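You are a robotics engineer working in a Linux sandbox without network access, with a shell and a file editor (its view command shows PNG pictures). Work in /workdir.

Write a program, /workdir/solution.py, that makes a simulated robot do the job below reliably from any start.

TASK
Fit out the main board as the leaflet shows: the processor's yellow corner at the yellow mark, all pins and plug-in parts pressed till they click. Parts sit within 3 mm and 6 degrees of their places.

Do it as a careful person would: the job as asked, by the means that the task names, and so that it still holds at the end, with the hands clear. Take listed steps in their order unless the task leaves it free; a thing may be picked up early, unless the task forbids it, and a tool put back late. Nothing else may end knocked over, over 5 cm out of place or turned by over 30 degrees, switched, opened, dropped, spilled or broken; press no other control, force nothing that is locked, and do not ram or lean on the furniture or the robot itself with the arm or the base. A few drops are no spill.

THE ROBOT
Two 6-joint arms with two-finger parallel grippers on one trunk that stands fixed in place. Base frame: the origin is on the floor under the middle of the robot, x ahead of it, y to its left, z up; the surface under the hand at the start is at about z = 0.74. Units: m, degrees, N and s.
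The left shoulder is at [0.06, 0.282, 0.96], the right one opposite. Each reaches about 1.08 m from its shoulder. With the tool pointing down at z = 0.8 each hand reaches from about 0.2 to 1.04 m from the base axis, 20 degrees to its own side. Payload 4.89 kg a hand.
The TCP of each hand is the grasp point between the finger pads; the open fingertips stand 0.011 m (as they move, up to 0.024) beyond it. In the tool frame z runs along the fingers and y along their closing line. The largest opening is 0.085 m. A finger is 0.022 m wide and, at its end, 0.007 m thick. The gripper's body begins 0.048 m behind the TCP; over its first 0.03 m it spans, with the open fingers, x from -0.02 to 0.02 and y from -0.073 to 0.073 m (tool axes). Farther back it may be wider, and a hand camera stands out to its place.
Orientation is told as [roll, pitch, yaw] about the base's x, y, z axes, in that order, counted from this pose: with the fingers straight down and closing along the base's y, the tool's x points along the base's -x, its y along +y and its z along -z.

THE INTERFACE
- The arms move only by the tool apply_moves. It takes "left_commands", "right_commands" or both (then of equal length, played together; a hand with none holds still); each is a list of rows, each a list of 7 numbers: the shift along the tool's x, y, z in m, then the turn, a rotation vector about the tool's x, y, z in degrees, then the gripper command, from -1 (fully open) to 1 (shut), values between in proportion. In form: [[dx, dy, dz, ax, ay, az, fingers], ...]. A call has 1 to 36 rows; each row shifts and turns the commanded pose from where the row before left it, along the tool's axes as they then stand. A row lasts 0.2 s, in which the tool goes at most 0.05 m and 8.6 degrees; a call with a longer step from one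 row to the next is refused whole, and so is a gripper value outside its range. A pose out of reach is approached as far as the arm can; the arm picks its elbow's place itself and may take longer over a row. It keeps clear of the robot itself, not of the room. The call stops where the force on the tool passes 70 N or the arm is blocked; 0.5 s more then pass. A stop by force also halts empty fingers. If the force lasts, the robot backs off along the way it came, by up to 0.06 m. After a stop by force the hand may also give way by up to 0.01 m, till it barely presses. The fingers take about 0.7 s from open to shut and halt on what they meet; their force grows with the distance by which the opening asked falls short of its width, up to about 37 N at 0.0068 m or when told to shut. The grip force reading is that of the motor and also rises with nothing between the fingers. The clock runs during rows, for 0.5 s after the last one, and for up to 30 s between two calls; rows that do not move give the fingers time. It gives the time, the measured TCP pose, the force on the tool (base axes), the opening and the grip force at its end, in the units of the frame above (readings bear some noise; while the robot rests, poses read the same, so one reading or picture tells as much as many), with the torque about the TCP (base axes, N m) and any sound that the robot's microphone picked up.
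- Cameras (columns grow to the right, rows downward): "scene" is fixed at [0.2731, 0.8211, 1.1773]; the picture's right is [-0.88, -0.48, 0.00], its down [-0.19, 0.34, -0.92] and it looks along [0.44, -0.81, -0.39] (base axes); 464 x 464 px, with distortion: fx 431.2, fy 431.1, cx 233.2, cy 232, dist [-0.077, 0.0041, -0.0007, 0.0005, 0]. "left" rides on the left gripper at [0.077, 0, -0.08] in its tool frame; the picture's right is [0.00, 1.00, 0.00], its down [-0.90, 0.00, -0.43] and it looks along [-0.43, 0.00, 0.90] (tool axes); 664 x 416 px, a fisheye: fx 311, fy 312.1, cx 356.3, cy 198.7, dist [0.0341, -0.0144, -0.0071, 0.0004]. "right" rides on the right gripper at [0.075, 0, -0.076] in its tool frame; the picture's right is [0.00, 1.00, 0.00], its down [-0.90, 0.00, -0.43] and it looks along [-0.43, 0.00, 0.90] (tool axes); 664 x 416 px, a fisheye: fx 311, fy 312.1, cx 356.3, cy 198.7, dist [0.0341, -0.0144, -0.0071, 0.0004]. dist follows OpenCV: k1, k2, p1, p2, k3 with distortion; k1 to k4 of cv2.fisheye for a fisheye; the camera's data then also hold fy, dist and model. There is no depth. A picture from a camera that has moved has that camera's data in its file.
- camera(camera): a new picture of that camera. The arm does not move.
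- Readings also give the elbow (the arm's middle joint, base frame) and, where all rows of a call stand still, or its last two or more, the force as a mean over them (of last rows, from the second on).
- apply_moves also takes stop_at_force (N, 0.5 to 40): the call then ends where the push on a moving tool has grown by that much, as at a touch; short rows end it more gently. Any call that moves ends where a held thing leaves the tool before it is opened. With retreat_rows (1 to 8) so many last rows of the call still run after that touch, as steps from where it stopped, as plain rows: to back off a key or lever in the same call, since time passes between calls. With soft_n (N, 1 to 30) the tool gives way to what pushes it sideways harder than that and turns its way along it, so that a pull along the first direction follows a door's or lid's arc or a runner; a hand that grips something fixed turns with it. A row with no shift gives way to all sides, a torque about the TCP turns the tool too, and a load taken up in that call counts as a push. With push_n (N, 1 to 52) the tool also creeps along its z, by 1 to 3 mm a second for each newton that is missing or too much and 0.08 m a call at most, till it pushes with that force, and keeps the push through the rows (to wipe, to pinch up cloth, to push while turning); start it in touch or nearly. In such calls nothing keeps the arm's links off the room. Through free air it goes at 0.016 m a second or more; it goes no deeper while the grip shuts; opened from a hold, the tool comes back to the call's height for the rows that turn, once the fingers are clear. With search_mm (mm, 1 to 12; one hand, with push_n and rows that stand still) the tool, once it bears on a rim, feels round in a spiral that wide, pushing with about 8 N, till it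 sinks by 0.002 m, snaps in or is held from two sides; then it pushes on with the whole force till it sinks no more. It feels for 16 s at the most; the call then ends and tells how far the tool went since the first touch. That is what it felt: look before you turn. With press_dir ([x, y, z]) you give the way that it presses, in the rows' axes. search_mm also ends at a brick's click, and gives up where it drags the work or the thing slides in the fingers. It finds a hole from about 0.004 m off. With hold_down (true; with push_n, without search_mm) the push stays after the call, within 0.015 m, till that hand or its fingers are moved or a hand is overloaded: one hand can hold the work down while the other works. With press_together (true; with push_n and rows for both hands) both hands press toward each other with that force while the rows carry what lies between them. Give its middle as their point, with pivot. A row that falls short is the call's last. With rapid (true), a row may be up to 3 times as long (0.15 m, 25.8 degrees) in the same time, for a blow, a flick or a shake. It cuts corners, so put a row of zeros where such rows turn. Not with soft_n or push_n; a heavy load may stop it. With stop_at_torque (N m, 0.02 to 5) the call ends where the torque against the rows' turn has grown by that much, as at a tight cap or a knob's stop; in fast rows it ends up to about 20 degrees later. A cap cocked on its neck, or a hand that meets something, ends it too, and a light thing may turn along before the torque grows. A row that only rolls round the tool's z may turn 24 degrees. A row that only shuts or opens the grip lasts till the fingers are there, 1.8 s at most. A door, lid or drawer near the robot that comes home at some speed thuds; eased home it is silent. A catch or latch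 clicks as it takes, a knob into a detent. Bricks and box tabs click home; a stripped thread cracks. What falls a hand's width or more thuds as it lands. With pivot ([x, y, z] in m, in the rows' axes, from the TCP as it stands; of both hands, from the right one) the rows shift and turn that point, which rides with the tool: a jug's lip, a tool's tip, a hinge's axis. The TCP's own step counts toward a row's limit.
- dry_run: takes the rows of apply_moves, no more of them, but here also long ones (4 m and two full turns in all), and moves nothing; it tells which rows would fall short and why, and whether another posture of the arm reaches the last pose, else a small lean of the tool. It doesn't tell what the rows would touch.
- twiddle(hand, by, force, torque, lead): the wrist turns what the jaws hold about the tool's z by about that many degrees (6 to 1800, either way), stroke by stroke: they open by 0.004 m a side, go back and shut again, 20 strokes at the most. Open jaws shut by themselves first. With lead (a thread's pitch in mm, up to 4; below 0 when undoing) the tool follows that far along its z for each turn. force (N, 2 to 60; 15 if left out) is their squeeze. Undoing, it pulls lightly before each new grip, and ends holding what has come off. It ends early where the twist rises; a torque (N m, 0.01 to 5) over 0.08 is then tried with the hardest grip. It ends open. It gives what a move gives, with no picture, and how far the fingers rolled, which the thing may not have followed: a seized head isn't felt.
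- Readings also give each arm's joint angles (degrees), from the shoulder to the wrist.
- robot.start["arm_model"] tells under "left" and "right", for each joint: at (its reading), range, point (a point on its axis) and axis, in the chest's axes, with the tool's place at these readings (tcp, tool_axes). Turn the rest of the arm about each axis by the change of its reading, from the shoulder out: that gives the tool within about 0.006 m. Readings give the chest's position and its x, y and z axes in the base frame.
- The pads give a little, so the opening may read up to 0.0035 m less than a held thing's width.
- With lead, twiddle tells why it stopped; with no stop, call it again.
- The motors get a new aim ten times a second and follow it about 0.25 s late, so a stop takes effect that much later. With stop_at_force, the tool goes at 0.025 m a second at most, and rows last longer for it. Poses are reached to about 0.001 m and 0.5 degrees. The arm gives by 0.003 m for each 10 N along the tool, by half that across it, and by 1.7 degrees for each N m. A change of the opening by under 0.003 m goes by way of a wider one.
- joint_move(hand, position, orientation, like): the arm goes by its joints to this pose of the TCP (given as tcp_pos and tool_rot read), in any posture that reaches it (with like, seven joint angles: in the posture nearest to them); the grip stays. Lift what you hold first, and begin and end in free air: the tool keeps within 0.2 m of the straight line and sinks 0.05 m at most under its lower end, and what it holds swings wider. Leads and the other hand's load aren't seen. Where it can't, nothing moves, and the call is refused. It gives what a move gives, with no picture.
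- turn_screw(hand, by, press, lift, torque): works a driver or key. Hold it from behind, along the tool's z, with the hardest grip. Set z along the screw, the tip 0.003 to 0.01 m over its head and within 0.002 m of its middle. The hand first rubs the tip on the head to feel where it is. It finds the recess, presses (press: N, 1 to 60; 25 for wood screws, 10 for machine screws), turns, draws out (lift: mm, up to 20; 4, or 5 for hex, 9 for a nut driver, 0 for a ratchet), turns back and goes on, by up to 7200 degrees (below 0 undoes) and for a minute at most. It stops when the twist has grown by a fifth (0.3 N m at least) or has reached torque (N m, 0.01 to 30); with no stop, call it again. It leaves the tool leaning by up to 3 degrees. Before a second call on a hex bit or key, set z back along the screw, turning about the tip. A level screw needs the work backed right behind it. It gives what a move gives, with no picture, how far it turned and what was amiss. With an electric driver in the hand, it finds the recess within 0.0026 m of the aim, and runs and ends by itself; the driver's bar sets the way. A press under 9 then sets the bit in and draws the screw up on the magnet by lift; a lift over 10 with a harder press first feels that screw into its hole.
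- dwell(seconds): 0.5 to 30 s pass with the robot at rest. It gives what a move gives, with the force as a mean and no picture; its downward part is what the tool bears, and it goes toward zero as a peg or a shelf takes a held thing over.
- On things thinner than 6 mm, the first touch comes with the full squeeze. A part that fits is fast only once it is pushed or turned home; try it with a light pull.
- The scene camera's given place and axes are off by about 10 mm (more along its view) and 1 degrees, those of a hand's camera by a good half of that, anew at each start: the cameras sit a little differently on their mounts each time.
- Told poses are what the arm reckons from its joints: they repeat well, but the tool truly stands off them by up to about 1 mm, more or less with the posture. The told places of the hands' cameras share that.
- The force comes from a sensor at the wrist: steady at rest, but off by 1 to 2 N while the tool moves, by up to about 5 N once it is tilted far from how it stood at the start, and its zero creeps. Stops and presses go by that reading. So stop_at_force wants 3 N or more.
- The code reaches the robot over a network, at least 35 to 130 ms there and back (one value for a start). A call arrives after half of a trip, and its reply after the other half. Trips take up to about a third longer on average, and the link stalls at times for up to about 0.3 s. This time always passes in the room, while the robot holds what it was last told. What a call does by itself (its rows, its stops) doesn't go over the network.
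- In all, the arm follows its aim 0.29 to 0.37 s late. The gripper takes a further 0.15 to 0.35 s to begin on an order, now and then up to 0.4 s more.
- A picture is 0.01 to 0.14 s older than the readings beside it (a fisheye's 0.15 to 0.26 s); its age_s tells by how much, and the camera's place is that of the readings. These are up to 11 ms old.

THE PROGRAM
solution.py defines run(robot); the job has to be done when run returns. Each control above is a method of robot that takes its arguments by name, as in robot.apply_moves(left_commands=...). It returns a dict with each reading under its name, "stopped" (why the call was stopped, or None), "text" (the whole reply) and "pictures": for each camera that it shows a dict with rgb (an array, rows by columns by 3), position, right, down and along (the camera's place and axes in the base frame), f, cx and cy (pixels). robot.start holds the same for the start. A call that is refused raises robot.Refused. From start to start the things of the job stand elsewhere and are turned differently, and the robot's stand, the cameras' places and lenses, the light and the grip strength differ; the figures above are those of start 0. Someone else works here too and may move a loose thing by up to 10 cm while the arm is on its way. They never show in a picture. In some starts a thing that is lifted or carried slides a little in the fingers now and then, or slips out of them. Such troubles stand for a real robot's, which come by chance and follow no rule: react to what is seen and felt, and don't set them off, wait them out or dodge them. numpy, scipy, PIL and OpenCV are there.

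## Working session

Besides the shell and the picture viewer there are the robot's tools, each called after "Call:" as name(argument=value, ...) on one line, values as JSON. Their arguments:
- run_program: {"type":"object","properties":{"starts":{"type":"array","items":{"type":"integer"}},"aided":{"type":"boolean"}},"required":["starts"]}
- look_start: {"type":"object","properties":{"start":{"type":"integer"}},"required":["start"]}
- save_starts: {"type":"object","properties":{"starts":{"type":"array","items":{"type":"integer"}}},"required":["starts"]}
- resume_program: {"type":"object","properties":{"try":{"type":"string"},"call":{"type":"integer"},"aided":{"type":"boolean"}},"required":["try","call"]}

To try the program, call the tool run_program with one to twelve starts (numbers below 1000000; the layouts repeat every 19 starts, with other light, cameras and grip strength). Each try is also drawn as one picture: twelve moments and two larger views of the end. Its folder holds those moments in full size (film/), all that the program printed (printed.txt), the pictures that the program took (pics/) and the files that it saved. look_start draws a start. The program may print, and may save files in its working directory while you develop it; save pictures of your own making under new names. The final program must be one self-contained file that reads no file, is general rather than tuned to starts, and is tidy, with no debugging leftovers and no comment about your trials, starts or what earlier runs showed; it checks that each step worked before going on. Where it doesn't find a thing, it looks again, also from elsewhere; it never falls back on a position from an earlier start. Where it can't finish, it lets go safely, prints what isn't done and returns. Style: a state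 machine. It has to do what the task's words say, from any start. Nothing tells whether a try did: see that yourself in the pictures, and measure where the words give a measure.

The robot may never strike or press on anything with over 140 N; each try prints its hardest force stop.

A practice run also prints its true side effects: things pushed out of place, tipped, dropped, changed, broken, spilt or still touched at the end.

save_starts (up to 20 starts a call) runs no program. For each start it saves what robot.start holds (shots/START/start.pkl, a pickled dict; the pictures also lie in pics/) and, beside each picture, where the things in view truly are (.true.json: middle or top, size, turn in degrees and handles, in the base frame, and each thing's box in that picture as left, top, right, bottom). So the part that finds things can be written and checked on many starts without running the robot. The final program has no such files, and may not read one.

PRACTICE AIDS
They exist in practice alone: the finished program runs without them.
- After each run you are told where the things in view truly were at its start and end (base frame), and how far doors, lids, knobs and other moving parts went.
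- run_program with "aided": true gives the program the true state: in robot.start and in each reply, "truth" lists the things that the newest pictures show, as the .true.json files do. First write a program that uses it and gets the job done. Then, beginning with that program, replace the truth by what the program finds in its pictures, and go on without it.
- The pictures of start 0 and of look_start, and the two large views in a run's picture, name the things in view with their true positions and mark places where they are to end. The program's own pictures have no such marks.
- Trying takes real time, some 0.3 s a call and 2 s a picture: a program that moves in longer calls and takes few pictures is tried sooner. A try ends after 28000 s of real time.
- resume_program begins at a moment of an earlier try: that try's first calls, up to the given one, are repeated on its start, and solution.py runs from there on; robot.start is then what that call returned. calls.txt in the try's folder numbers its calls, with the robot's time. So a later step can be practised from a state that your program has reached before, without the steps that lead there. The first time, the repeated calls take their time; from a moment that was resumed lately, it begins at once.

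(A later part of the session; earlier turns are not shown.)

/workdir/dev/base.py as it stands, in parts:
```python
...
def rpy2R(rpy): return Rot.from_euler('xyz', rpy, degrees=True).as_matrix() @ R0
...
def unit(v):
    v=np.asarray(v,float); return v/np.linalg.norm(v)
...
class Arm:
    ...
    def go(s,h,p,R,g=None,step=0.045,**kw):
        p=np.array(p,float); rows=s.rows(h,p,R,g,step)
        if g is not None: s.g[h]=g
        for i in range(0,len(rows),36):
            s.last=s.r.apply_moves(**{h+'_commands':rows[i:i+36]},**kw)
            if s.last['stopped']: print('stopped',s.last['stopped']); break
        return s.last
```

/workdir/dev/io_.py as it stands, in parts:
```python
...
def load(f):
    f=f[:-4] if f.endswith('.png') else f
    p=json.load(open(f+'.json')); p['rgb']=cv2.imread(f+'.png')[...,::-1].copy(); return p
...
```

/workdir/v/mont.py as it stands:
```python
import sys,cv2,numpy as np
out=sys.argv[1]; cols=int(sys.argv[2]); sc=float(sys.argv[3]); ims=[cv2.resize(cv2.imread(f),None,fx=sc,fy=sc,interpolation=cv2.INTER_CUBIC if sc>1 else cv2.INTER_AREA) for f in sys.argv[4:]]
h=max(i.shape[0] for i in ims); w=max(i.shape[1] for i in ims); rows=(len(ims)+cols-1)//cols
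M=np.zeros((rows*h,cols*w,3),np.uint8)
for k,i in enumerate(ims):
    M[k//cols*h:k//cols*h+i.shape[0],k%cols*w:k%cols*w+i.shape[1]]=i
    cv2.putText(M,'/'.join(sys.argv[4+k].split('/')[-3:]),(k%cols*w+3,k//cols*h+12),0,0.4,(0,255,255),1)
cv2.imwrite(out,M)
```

View /workdir/v/l0.png

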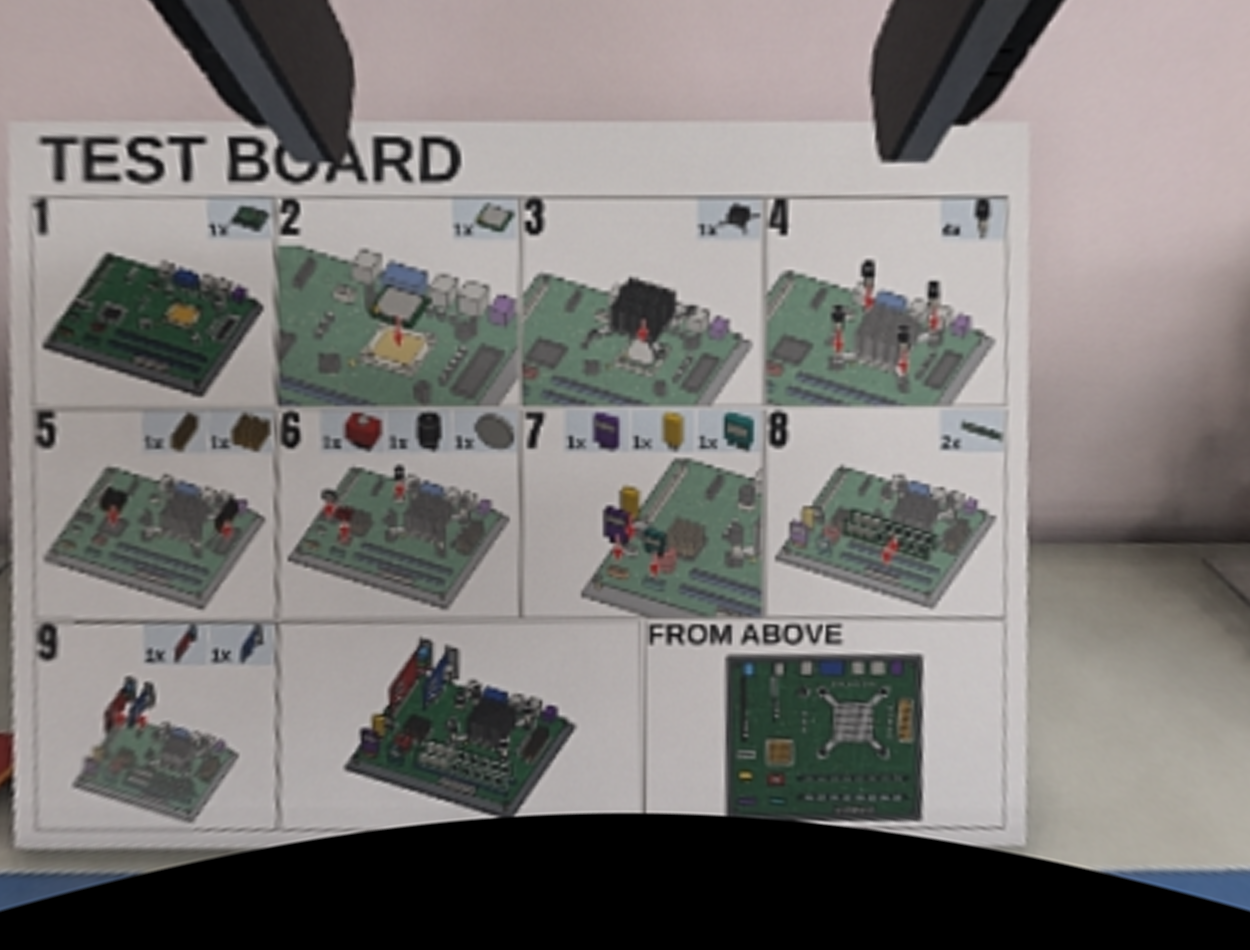

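View /workdir/v/l1.png

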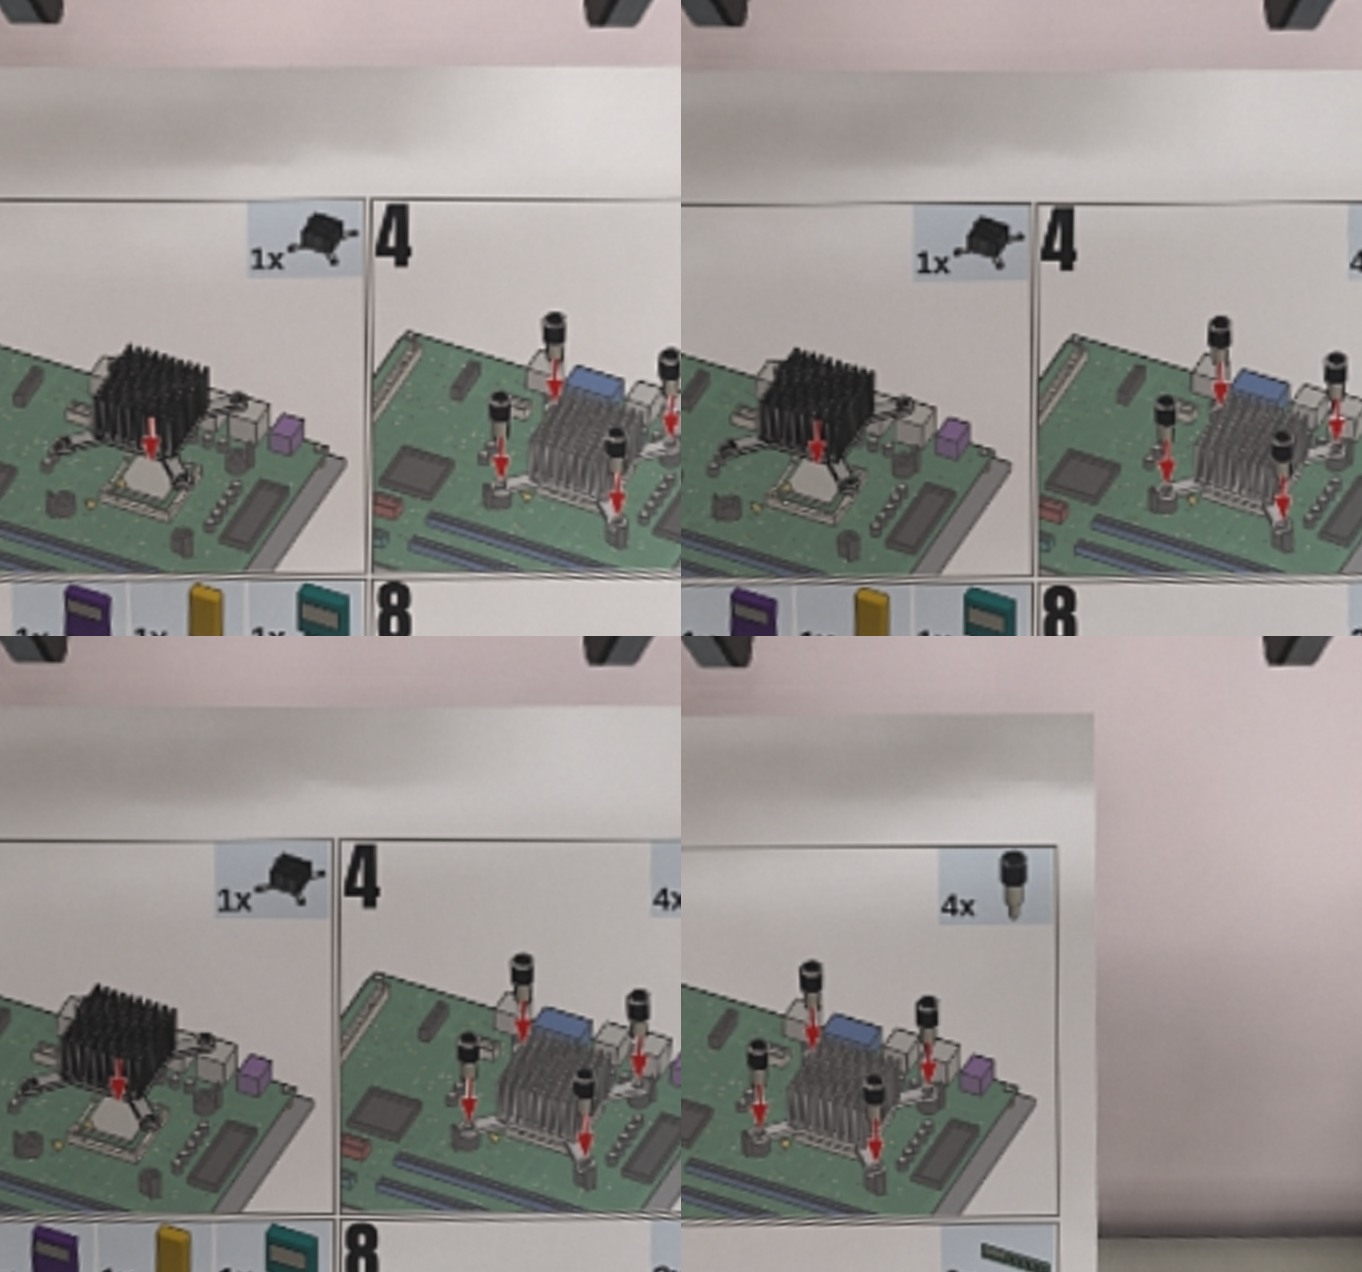

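View /workdir/v/l2.png

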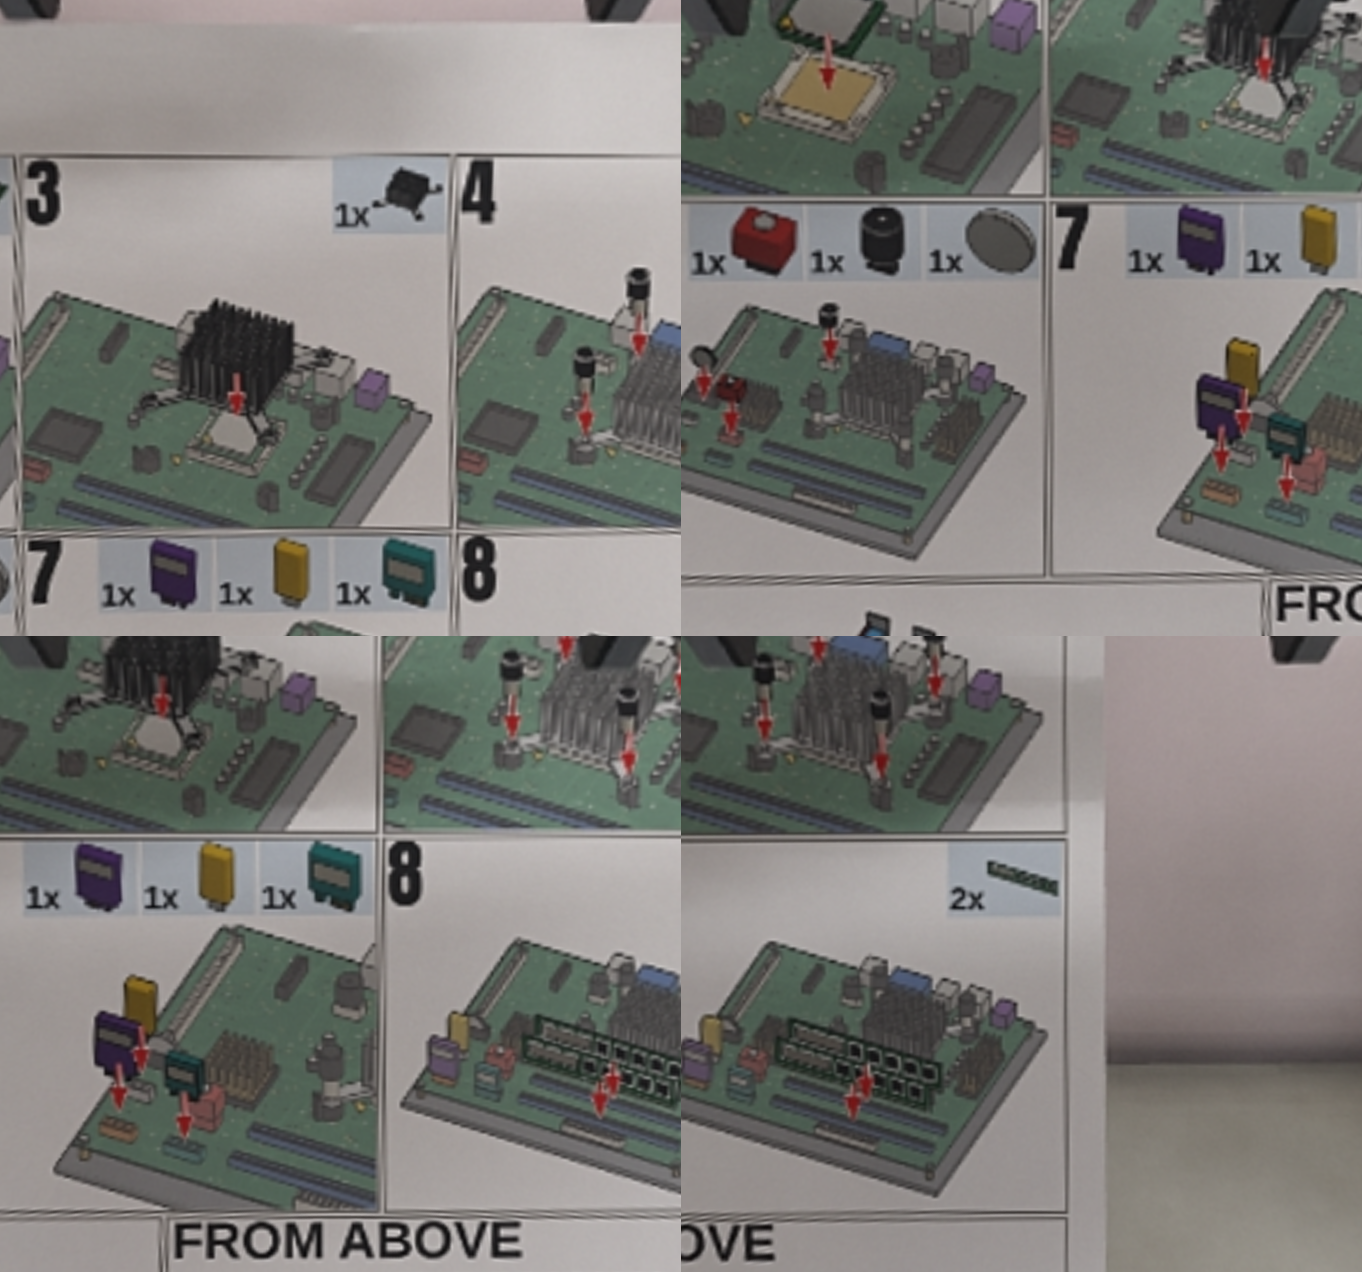

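View /workdir/v/l3.png

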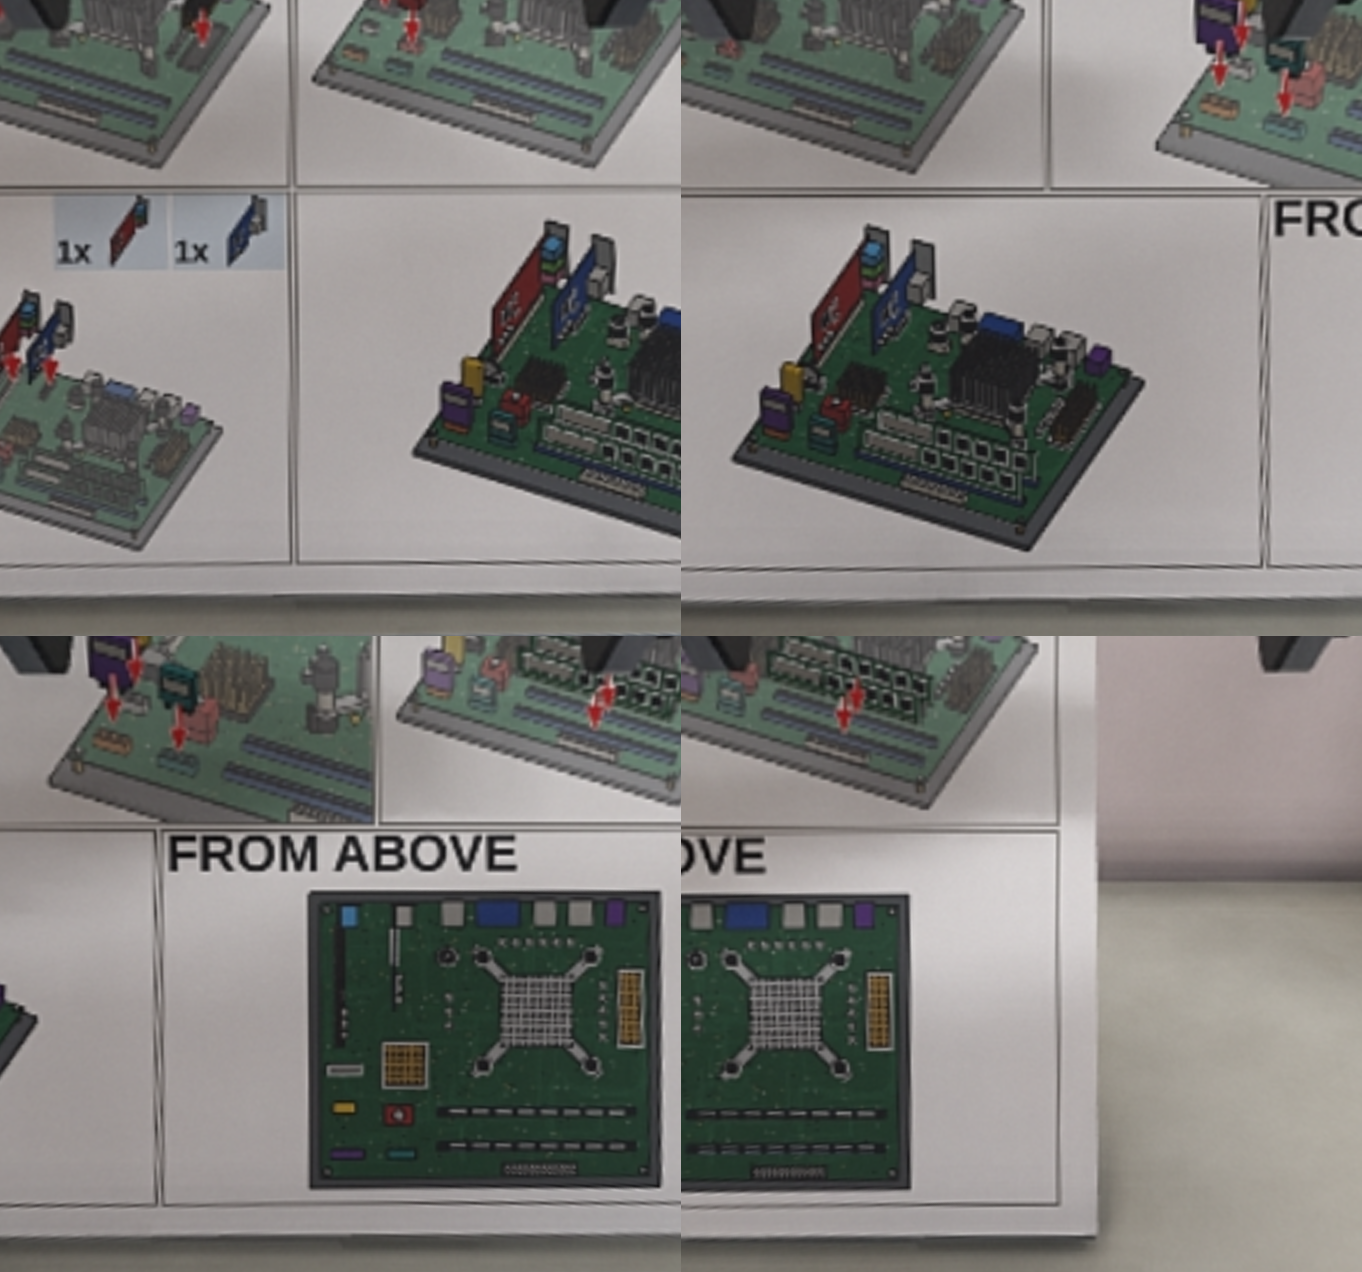

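```bash
cd /workdir; cat > dev/truth.py <<'EOF'
import json
def truth(s):
    T={}
    for c in ['scene','left','right']:
        for t in json.load(open(f'/workdir/shots/{s%19}/pics/000_{c}.true.json'))['things']:
            T[(t['name'],tuple(t['centre']))]=t
    return [T[k] for k in sorted(T)]
EOF
python3 -c "
import sys; sys.path.insert(0,'dev')
from truth import *
names=sorted({t['name'] for s in range(19) for t in truth(s)})
for n in names:
    if n in('disk module','security module'): continue
    print(n)
    for s in range(19):
        print('  ',s,' | '.join('%.3f %.3f %.3f y%d t%d'%(*t['centre'],t['yaw'],t['tilt']) for t in truth(s) if t['name']==n), end='\n' if n in('push pin',) or s%3==2 else ' ;')
    print()
"
cat dev/base.py > solution.py; cat >> solution.py <<'EOF'
def run(robot):
    a=Arm(robot)
    print(robot.start['truth'][:3] if isinstance(robot.start['truth'],list) else robot.start['truth'])
    def view(h,p,yaw,pitch,d,back=0):
        R=Rot.from_euler('z',yaw,degrees=True).as_matrix()@rpy2R([0,pitch,0])
        al=R@unit([-0.43+back,0,0.9])
        tcp=np.array(p)-al*d-R@np.array([0.076,0,-0.078])
        tcp[2]=max(tcp[2],0.805)
        a.go(h,tcp,R); robot.camera(camera=h)
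    a.go('left',[0.5,0.45,1.05],rpy2R([0,0,0]))
    B=np.array([0.656,0.044,0.76]); c,s=np.cos(np.radians(7)),np.sin(np.radians(7))
    def bp(u,v): return B+np.array([c*u-s*v,s*u+c*v,0])
    for yaw in (7,97):
        view('right',bp(0,0),yaw,20,0.22)
        for u,v in ((-.08,-.06),(0,-.06),(.08,-.06),(.08,0),(0,0),(-.08,0),(-.08,.06),(0,.06),(.08,.06)):
            view('right',bp(u,v),yaw,0,0.12,0.43)
    for p in ([0.781,-0.128,0.76],[0.81,-0.219,0.77],[0.72,-0.12,0.75],[0.69,-0.26,0.75],[0.635,-0.17,0.76]):
        for yaw,pitch,back,d in ((0,0,0.43,0.12),(90,-25,0.2,0.12),(0,-25,0.2,0.12)):
            view('right',p,yaw,pitch,d,back)
    a.go('right',[0.5,-0.35,1.05],rpy2R([0,0,0]))
    for p in ([0.53,0.24,0.75],[0.562,0.355,0.75],[0.63,0.22,0.755],[0.678,0.268,0.76],[0.758,0.363,0.745],[0.85,0.15,0.75],[0.878,0.048,0.75]):
        for yaw,pitch,back,d in ((0,0,0.43,0.12),(-90,-25,0.2,0.12),(0,-25,0.2,0.13)):
            view('left',p,yaw,pitch,d,back)
EOF
```

```text
boot stick
   0 0.678 0.218 0.766 y-90 t0 ;   1 0.587 0.216 0.766 y-90 t0 ;   2 0.628 0.318 0.766 y-90 t0
   3 0.531 0.341 0.766 y-87 t0 ;   4 0.528 0.268 0.766 y-90 t0 ;   5 0.670 0.277 0.766 y-88 t0
   6 0.578 0.218 0.766 y-90 t0 ;   7 0.522 0.273 0.766 y-83 t0 ;   8 0.628 0.218 0.766 y-90 t0
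   9 0.563 0.239 0.766 y-96 t0 ;   10 0.662 0.226 0.766 y-92 t0 ;   11 0.571 0.236 0.766 y-87 t0
   12 0.778 0.218 0.766 y-90 t0 ;   13 0.508 0.203 0.766 y-91 t0 ;   14 0.578 0.218 0.766 y-90 t0
   15 0.528 0.218 0.766 y-90 t0 ;   16 0.578 0.218 0.766 y-90 t0 ;   17 0.678 0.318 0.766 y-90 t0
   18 0.578 0.218 0.766 y-90 t0 ;
finned cooler
   0 0.810 -0.219 0.762 y4 t0 ;   1 0.683 -0.272 0.761 y0 t5 ;   2 0.809 -0.148 0.762 y18 t0
   3 0.768 -0.144 0.760 y-108 t3 ;   4 0.710 -0.199 0.761 y107 t5 ;   5 0.753 -0.163 0.762 y-90 t0
   6 0.687 -0.262 0.762 y92 t6 ;   7 0.669 -0.188 0.762 y-155 t0 ;   8 0.807 -0.246 0.762 y-135 t4
   9 0.523 -0.157 0.760 y0 t4 ;   10 0.808 -0.239 0.762 y114 t0 ;   11 0.445 -0.105 0.757 y-157 t0
   12 0.892 -0.208 0.762 y-105 t0 ;   13 0.376 -0.197 0.757 y-30 t0 ;   14 0.660 -0.227 0.762 y84 t0
   15 0.679 -0.230 0.762 y85 t0 ;   16 0.776 -0.248 0.760 y-54 t3 ;   17 0.798 -0.153 0.762 y-89 t0
   18 0.749 -0.223 0.761 y7 t4 ;
main board
   0 0.656 0.044 0.759 y-173 t0 ;   1 0.579 0.036 0.759 y-92 t0 ;   2 0.696 0.147 0.759 y-91 t0
   3 0.618 0.146 0.759 y-90 t0 ;   4 0.576 0.093 0.759 y-90 t0 ;   5 0.670 0.090 0.759 y-90 t0
   6 0.620 0.040 0.759 y-90 t0 ;   7 0.567 0.091 0.759 y-89 t0 ;   8 0.684 0.036 0.759 y-86 t0
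   9 0.620 0.040 0.759 y-90 t0 ;   10 0.722 0.049 0.759 y-86 t0 ;   11 0.638 0.040 0.759 y-94 t0
   12 0.686 0.066 0.759 y1 t0 ;   13 0.535 0.026 0.759 y-90 t0 ;   14 0.620 0.040 0.759 y-90 t0
   15 0.529 0.042 0.759 y-88 t0 ;   16 0.584 0.031 0.759 y-92 t0 ;   17 0.704 0.129 0.759 y-92 t0
   18 0.659 0.047 0.759 y-91 t0 ;
memory card
   0 0.617 -0.171 0.761 y-93 t0 | 0.652 -0.173 0.761 y-93 t0 ;   1 0.540 -0.182 0.761 y-90 t0 | 0.575 -0.183 0.761 y-90 t0 ;   2 0.605 -0.126 0.761 y-78 t0 | 0.639 -0.119 0.761 y-78 t0
   3 0.513 -0.088 0.761 y-92 t0 | 0.548 -0.089 0.761 y-92 t0 ;   4 0.485 -0.138 0.761 y-90 t0 | 0.520 -0.138 0.761 y-90 t0 ;   5 0.591 -0.134 0.761 y-90 t0 | 0.626 -0.134 0.761 y-90 t0
   6 0.501 -0.180 0.761 y-91 t0 | 0.536 -0.181 0.761 y-91 t0 ;   7 0.468 -0.169 0.761 y-78 t0 | 0.502 -0.162 0.761 y-78 t0 ;   8 0.585 -0.188 0.761 y-90 t0 | 0.620 -0.188 0.761 y-90 t0
   9 0.585 -0.196 0.761 y-89 t0 | 0.620 -0.195 0.761 y-89 t0 ;   10 0.635 -0.188 0.761 y-90 t0 | 0.670 -0.188 0.761 y-90 t0 ;   11 0.574 -0.225 0.761 y-90 t0 | 0.609 -0.224 0.761 y-90 t0
   12 0.743 -0.137 0.761 y-105 t0 | 0.777 -0.146 0.761 y-105 t0 ;   13 0.485 -0.188 0.761 y-90 t0 | 0.520 -0.188 0.761 y-90 t0 ;   14 0.442 -0.236 0.761 y-76 t0 | 0.476 -0.227 0.761 y-76 t0
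   15 0.501 -0.183 0.761 y-91 t0 | 0.536 -0.184 0.761 y-91 t0 ;   16 0.535 -0.188 0.761 y-90 t0 | 0.570 -0.188 0.761 y-90 t0 ;   17 0.636 -0.125 0.761 y-89 t0 | 0.671 -0.125 0.761 y-89 t0
   18 0.514 -0.187 0.761 y-89 t0 | 0.549 -0.186 0.761 y-89 t0 ;
narrow heat sink
   0 0.562 0.355 0.751 y-62 t0 ;   1 0.625 0.349 0.755 y152 t10 ;   2 0.516 0.260 0.751 y103 t0
   3 0.691 0.348 0.756 y-97 t0 ;   4 0.730 0.200 0.751 y23 t0 ;   5 0.829 0.154 0.751 y-61 t0
   6 0.378 0.213 0.751 y83 t0 ;   7 0.741 0.274 0.751 y11 t0 ;   8 0.481 0.373 0.751 y-11 t0
   9 0.419 0.042 0.751 y38 t0 ;   10 0.523 0.313 0.751 y123 t0 ;   11 0.412 0.269 0.751 y156 t0
   12 0.949 0.088 0.751 y63 t0 ;   13 0.429 0.294 0.754 y111 t8 ;   14 0.416 -0.018 0.751 y79 t0
   15 0.344 0.203 0.751 y133 t0 ;   16 0.491 0.264 0.754 y71 t7 ;   17 0.521 0.059 0.751 y-123 t0
   18 0.820 0.330 0.751 y-177 t0 ;
network card
   0 0.758 0.363 0.745 y-150 t96 ;   1 0.713 0.204 0.750 y148 t81 ;   2 0.450 0.359 0.742 y74 t90
   3 0.802 0.298 0.742 y-82 t90 ;   4 0.463 0.352 0.750 y40 t90 ;   5 0.496 0.287 0.742 y-42 t90
   6 0.439 0.012 0.742 y-118 t90 ;   7 0.721 0.146 0.742 y121 t90 ;   8 0.474 0.230 0.742 y147 t90
   9 0.623 0.305 0.749 y-96 t90 ;   10 0.475 0.211 0.742 y110 t90 ;   11 0.692 0.259 0.751 y-69 t90
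   12 0.994 0.242 0.742 y110 t90 ;   13 0.675 0.254 0.746 y179 t91 ;   14 0.775 0.160 0.742 y-178 t90
   15 0.659 0.236 0.751 y-158 t90 ;   16 0.780 0.324 0.744 y-151 t90 ;   17 0.589 0.317 0.745 y-41 t97
   18 0.672 0.267 0.778 y180 t2 ;
processor
   0 0.781 -0.128 0.759 y-3 t0 ;   1 0.703 -0.132 0.759 y0 t0 ;   2 0.752 -0.041 0.759 y12 t0
   3 0.677 -0.041 0.759 y-2 t0 ;   4 0.647 -0.086 0.759 y0 t0 ;   5 0.753 -0.081 0.759 y0 t0
   6 0.664 -0.132 0.759 y-1 t0 ;   7 0.616 -0.085 0.759 y12 t0 ;   8 0.747 -0.136 0.759 y0 t0
   9 0.746 -0.140 0.759 y1 t0 ;   10 0.797 -0.136 0.759 y0 t0 ;   11 0.736 -0.172 0.759 y0 t0
   12 0.913 -0.128 0.759 y-15 t0 ;   13 0.647 -0.136 0.759 y0 t0 ;   14 0.586 -0.146 0.759 y14 t0
   15 0.663 -0.133 0.759 y-1 t0 ;   16 0.697 -0.136 0.759 y0 t0 ;   17 0.797 -0.071 0.759 y1 t0
   18 0.675 -0.131 0.759 y1 t0 ;
push pin
   0 0.676 -0.289 0.746 y-177 t90 | 0.715 -0.104 0.751 y-102 t90 | 0.724 -0.131 0.751 y-105 t90 | 0.729 -0.237 0.751 y-39 t90
   1 0.504 -0.155 0.747 y-71 t91 | 0.604 -0.224 0.751 y-53 t90 | 0.618 -0.126 0.766 y90 t0 | 0.654 -0.161 0.751 y-138 t90
   2 0.646 -0.038 0.749 y176 t98 | 0.694 -0.068 0.751 y101 t90 | 0.708 -0.095 0.751 y-25 t90 | 0.714 -0.137 0.751 y-88 t90
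   3 0.486 -0.045 0.751 y132 t90 | 0.579 -0.092 0.751 y-83 t90 | 0.585 -0.203 0.746 y111 t90 | 0.598 -0.062 0.751 y53 t90
   4 0.421 -0.021 0.746 y-88 t90 | 0.583 -0.155 0.751 y-180 t90 | 0.608 -0.256 0.746 y67 t90 | 0.627 -0.132 0.751 y-4 t90
   5 0.431 0.020 0.746 y-60 t90 | 0.504 -0.170 0.746 y-1 t90 | 0.533 -0.163 0.746 y40 t90 | 0.683 -0.135 0.751 y115 t90
   6 0.465 -0.112 0.746 y156 t90 | 0.565 -0.127 0.751 y-11 t90 | 0.582 -0.220 0.751 y-83 t90 | 0.617 -0.253 0.751 y151 t90
   7 0.447 -0.223 0.749 y-62 t97 | 0.536 -0.045 0.746 y-88 t90 | 0.565 -0.147 0.751 y-6 t90 | 0.570 -0.109 0.751 y-69 t90
   8 0.497 -0.166 0.746 y-50 t90 | 0.556 -0.153 0.749 y-86 t97 | 0.654 -0.121 0.751 y-76 t90 | 0.694 -0.178 0.751 y-29 t90
   9 0.650 -0.204 0.751 y157 t90 | 0.661 -0.091 0.746 y83 t90 | 0.696 -0.174 0.751 y-56 t90 | 0.704 -0.269 0.751 y-161 t90
   10 0.582 -0.102 0.746 y7 t90 | 0.583 -0.303 0.746 y155 t90 | 0.592 -0.167 0.747 y94 t76 | 0.712 -0.207 0.766 y90 t0
   11 0.349 -0.207 0.746 y-45 t90 | 0.412 -0.210 0.746 y-164 t90 | 0.651 -0.167 0.766 y45 t0 | 0.689 -0.160 0.751 y121 t90
   12 0.803 -0.277 0.747 y-88 t90 | 0.818 -0.081 0.751 y-118 t90 | 0.853 -0.295 0.746 y-66 t90 | 0.862 -0.114 0.751 y-55 t90
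   13 0.593 -0.223 0.751 y82 t90 | 0.621 -0.254 0.751 y-73 t90 | 0.629 -0.193 0.751 y122 t90 | 0.725 -0.296 0.746 y112 t90
   14 0.409 -0.223 0.749 y-85 t97 | 0.421 -0.265 0.749 y-28 t97 | 0.503 -0.162 0.766 y104 t0 | 0.530 -0.164 0.751 y93 t90
   15 0.411 -0.162 0.746 y115 t90 | 0.430 -0.330 0.746 y-124 t90 | 0.470 -0.172 0.749 y-125 t96 | 0.554 -0.157 0.751 y157 t90
   16 0.614 -0.289 0.746 y-159 t90 | 0.623 -0.219 0.751 y-18 t90 | 0.638 -0.153 0.751 y-65 t90 | 0.671 -0.293 0.746 y30 t90
   17 0.569 -0.157 0.747 y-177 t90 | 0.590 -0.188 0.746 y66 t90 | 0.601 -0.104 0.747 y-54 t91 | 0.724 -0.129 0.751 y92 t90
   18 0.513 -0.297 0.746 y-61 t90 | 0.583 -0.176 0.751 y24 t90 | 0.627 -0.300 0.746 y120 t90 | 0.629 -0.248 0.751 y94 t90

sound card
   0 0.943 0.311 0.741 y175 t90 ;   1 0.771 0.335 0.742 y-56 t90 ;   2 0.812 0.379 0.745 y-137 t81
   3 0.702 0.442 0.749 y53 t90 ;   4 0.385 0.075 0.741 y84 t90 ;   5 0.779 0.394 0.746 y15 t90
   6 0.793 0.234 0.744 y-147 t84 ;   7 0.643 0.378 0.750 y102 t90 ;   8 0.849 -0.012 0.741 y-79 t90
   9 0.787 0.252 0.741 y-95 t90 ;   10 0.853 0.277 0.745 y122 t96 ;   11 0.781 0.324 0.744 y-51 t90
   12 0.941 0.177 0.744 y88 t90 ;   13 0.711 0.069 0.741 y-80 t90 ;   14 0.766 0.338 0.741 y-72 t90
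   15 0.778 0.277 0.741 y-56 t90 ;   16 0.773 0.114 0.741 y-49 t90 ;   17 0.790 0.380 0.751 y126 t90
   18 0.716 0.321 0.749 y109 t90 ;
square heat sink
   0 0.878 0.048 0.750 y154 t0 ;   1 0.759 0.012 0.750 y-30 t0 ;   2 0.705 0.370 0.755 y-159 t0
   3 0.362 0.467 0.750 y-27 t0 ;   4 0.733 0.374 0.750 y112 t0 ;   5 0.833 0.021 0.750 y-163 t0
   6 0.810 0.315 0.750 y71 t0 ;   7 0.371 0.010 0.750 y4 t0 ;   8 0.875 0.339 0.750 y-26 t0
   9 0.763 0.003 0.750 y140 t0 ;   10 0.739 0.358 0.753 y91 t14 ;   11 0.801 0.161 0.750 y-86 t0
   12 0.878 0.027 0.750 y39 t0 ;   13 0.723 0.394 0.750 y17 t0 ;   14 0.667 0.366 0.750 y-83 t0
   15 0.374 0.275 0.750 y-70 t0 ;   16 0.686 0.342 0.755 y94 t0 ;   17 0.892 0.477 0.750 y-46 t0
   18 0.428 0.139 0.750 y-61 t0 ;
```

Call:
run_program(starts=[0], aided=true)

```text
start 0: the program ran to its end; ended at 136 s after 114 calls; force stops 0; side effects: none; picture: runs/004_start0/film.png
truly, at the start (base frame, m): main board middle [0.656, 0.044, 0.759], turned -173.0 degrees; processor middle [0.781, -0.128, 0.759], turned -3.0 degrees; finned cooler middle [0.81, -0.219, 0.762], turned 4.0 degrees; push pin middle [0.724, -0.131, 0.751], turned -105.0 degrees; push pin middle [0.715, -0.104, 0.751], turned -102.0 degrees; push pin middle [0.729, -0.237, 0.751], turned -39.0 degrees; push pin middle [0.676, -0.289, 0.746], turned -177.0 degrees; memory card middle [0.617, -0.171, 0.761], turned -93.0 degrees; memory card middle [0.652, -0.173, 0.761], turned -93.0 degrees; sound card middle [0.943, 0.311, 0.741], turned 175.0 degrees; network card middle [0.758, 0.363, 0.745], turned -150.0 degrees; square heat sink middle [0.878, 0.048, 0.75], turned 154.0 degrees; narrow heat sink middle [0.562, 0.355, 0.751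], turned -62.0 degrees; disk module middle [0.678, 0.318, 0.766], turned -90.0 degrees; security module middle [0.678, 0.268, 0.76], turned -90.0 degrees; boot stick middle [0.678, 0.218, 0.766], turned -90.0 degrees
truly, at the end (base frame, m): main board middle [0.656, 0.044, 0.759], turned -173.0 degrees; processor middle [0.781, -0.128, 0.759], turned -3.0 degrees; finned cooler middle [0.81, -0.219, 0.762], turned 4.0 degrees; push pin middle [0.724, -0.131, 0.751], turned -105.0 degrees; push pin middle [0.715, -0.104, 0.751], turned -102.0 degrees; push pin middle [0.729, -0.237, 0.751], turned -39.0 degrees; push pin middle [0.676, -0.289, 0.746], turned -177.0 degrees; memory card middle [0.617, -0.171, 0.761], turned -93.0 degrees; memory card middle [0.652, -0.173, 0.761], turned -93.0 degrees; sound card middle [0.943, 0.311, 0.741], turned 175.0 degrees; network card middle [0.758, 0.363, 0.745], turned -150.0 degrees; square heat sink middle [0.878, 0.048, 0.75], turned 154.0 degrees; narrow heat sink middle [0.562, 0.355, 0.751], turned -62.0 degrees; disk module middle [0.678, 0.318, 0.766], turned -90.0 degrees; security module middle [0.678, 0.268, 0.76], turned -90.0 degrees; boot stick middle [0.678, 0.218, 0.766], turned -90.0 degrees
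[{'name': 'main board', 'centre': [0.656, 0.044, 0.759], 'size': [0.244, 0.206, 0.038], 'yaw': -173.0, 'tilt': 0, 'foot_top_z': [0.74, 0.778]}, {'name': 'processor', 'centre': [0.781, -0.128, 0.759], 'size': [0.038, 0.038, 0.005], 'yaw': -3.0, 'tilt': 0, 'foot_top_z': [0.757, 0.762]}, {'name': 'finned cooler', 'centre': [0.81, -0.219, 0.762], 'size': [0.087, 0.087, 0.034], 'yaw': 4.0, 'tilt': 0, 'foot_top_z': [0.745, 0.779]}]
```

```bash
cd /workdir; ls runs/004_start0/pics/*.png | tr '\n' ' '; F=($(ls runs/004_start0/pics/*.png | grep -v 000_)); python3 v/mont.py v/m.png 3 1 ${F[@]:0:9}; python3 v/mont.py v/m2.png 3 1 ${F[@]:20:12}; python3 v/mont.py v/m3.png 3 1 ${F[@]:32:12};  python3 v/mont.py v/m4.png 3 1 ${F[@]:44:12}
```

```text
runs/004_start0/pics/000_left.png runs/004_start0/pics/000_right.png runs/004_start0/pics/000_scene.png runs/004_start0/pics/003_right.png runs/004_start0/pics/006_right.png runs/004_start0/pics/008_right.png runs/004_start0/pics/010_right.png runs/004_start0/pics/012_right.png runs/004_start0/pics/015_right.png runs/004_start0/pics/017_right.png runs/004_start0/pics/019_right.png runs/004_start0/pics/021_right.png runs/004_start0/pics/024_right.png runs/004_start0/pics/026_right.png runs/004_start0/pics/028_right.png runs/004_start0/pics/031_right.png runs/004_start0/pics/033_right.png runs/004_start0/pics/035_right.png runs/004_start0/pics/037_right.png runs/004_start0/pics/040_right.png runs/004_start0/pics/042_right.png runs/004_start0/pics/044_right.png runs/004_start0/pics/046_right.png runs/004_start0/pics/049_right.png runs/004_start0/pics/051_right.png runs/004_start0/pics/054_right.png runs/004_start0/pics/056_right.png runs/004_start0/pics/058_right.png runs/004_start0/pics/061_right.png runs/004_start0/pics/063_right.png runs/004_start0/pics/066_right.png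 runs/004_start0/pics/068_right.png runs/004_start0/pics/070_right.png runs/004_start0/pics/073_right.png runs/004_start0/pics/075_right.png runs/004_start0/pics/077_right.png runs/004_start0/pics/080_right.png runs/004_start0/pics/083_right.png runs/004_start0/pics/086_left.png runs/004_start0/pics/089_left.png runs/004_start0/pics/091_left.png runs/004_start0/pics/094_left.png runs/004_start0/pics/096_left.png runs/004_start0/pics/099_left.png runs/004_start0/pics/101_left.png runs/004_start0/pics/104_left.png runs/004_start0/pics/106_left.png runs/004_start0/pics/108_left.png runs/004_start0/pics/111_left.png runs/004_start0/pics/113_left.png runs/004_start0/pics/115_left.png runs/004_start0/pics/118_left.png runs/004_start0/pics/120_left.png runs/004_start0/pics/122_left.png runs/004_start0/pics/125_left.png runs/004_start0/pics/127_left.png runs/004_start0/pics/129_left.png runs/004_start0/pics/132_left.png runs/004_start0/pics/134_left.png 
```

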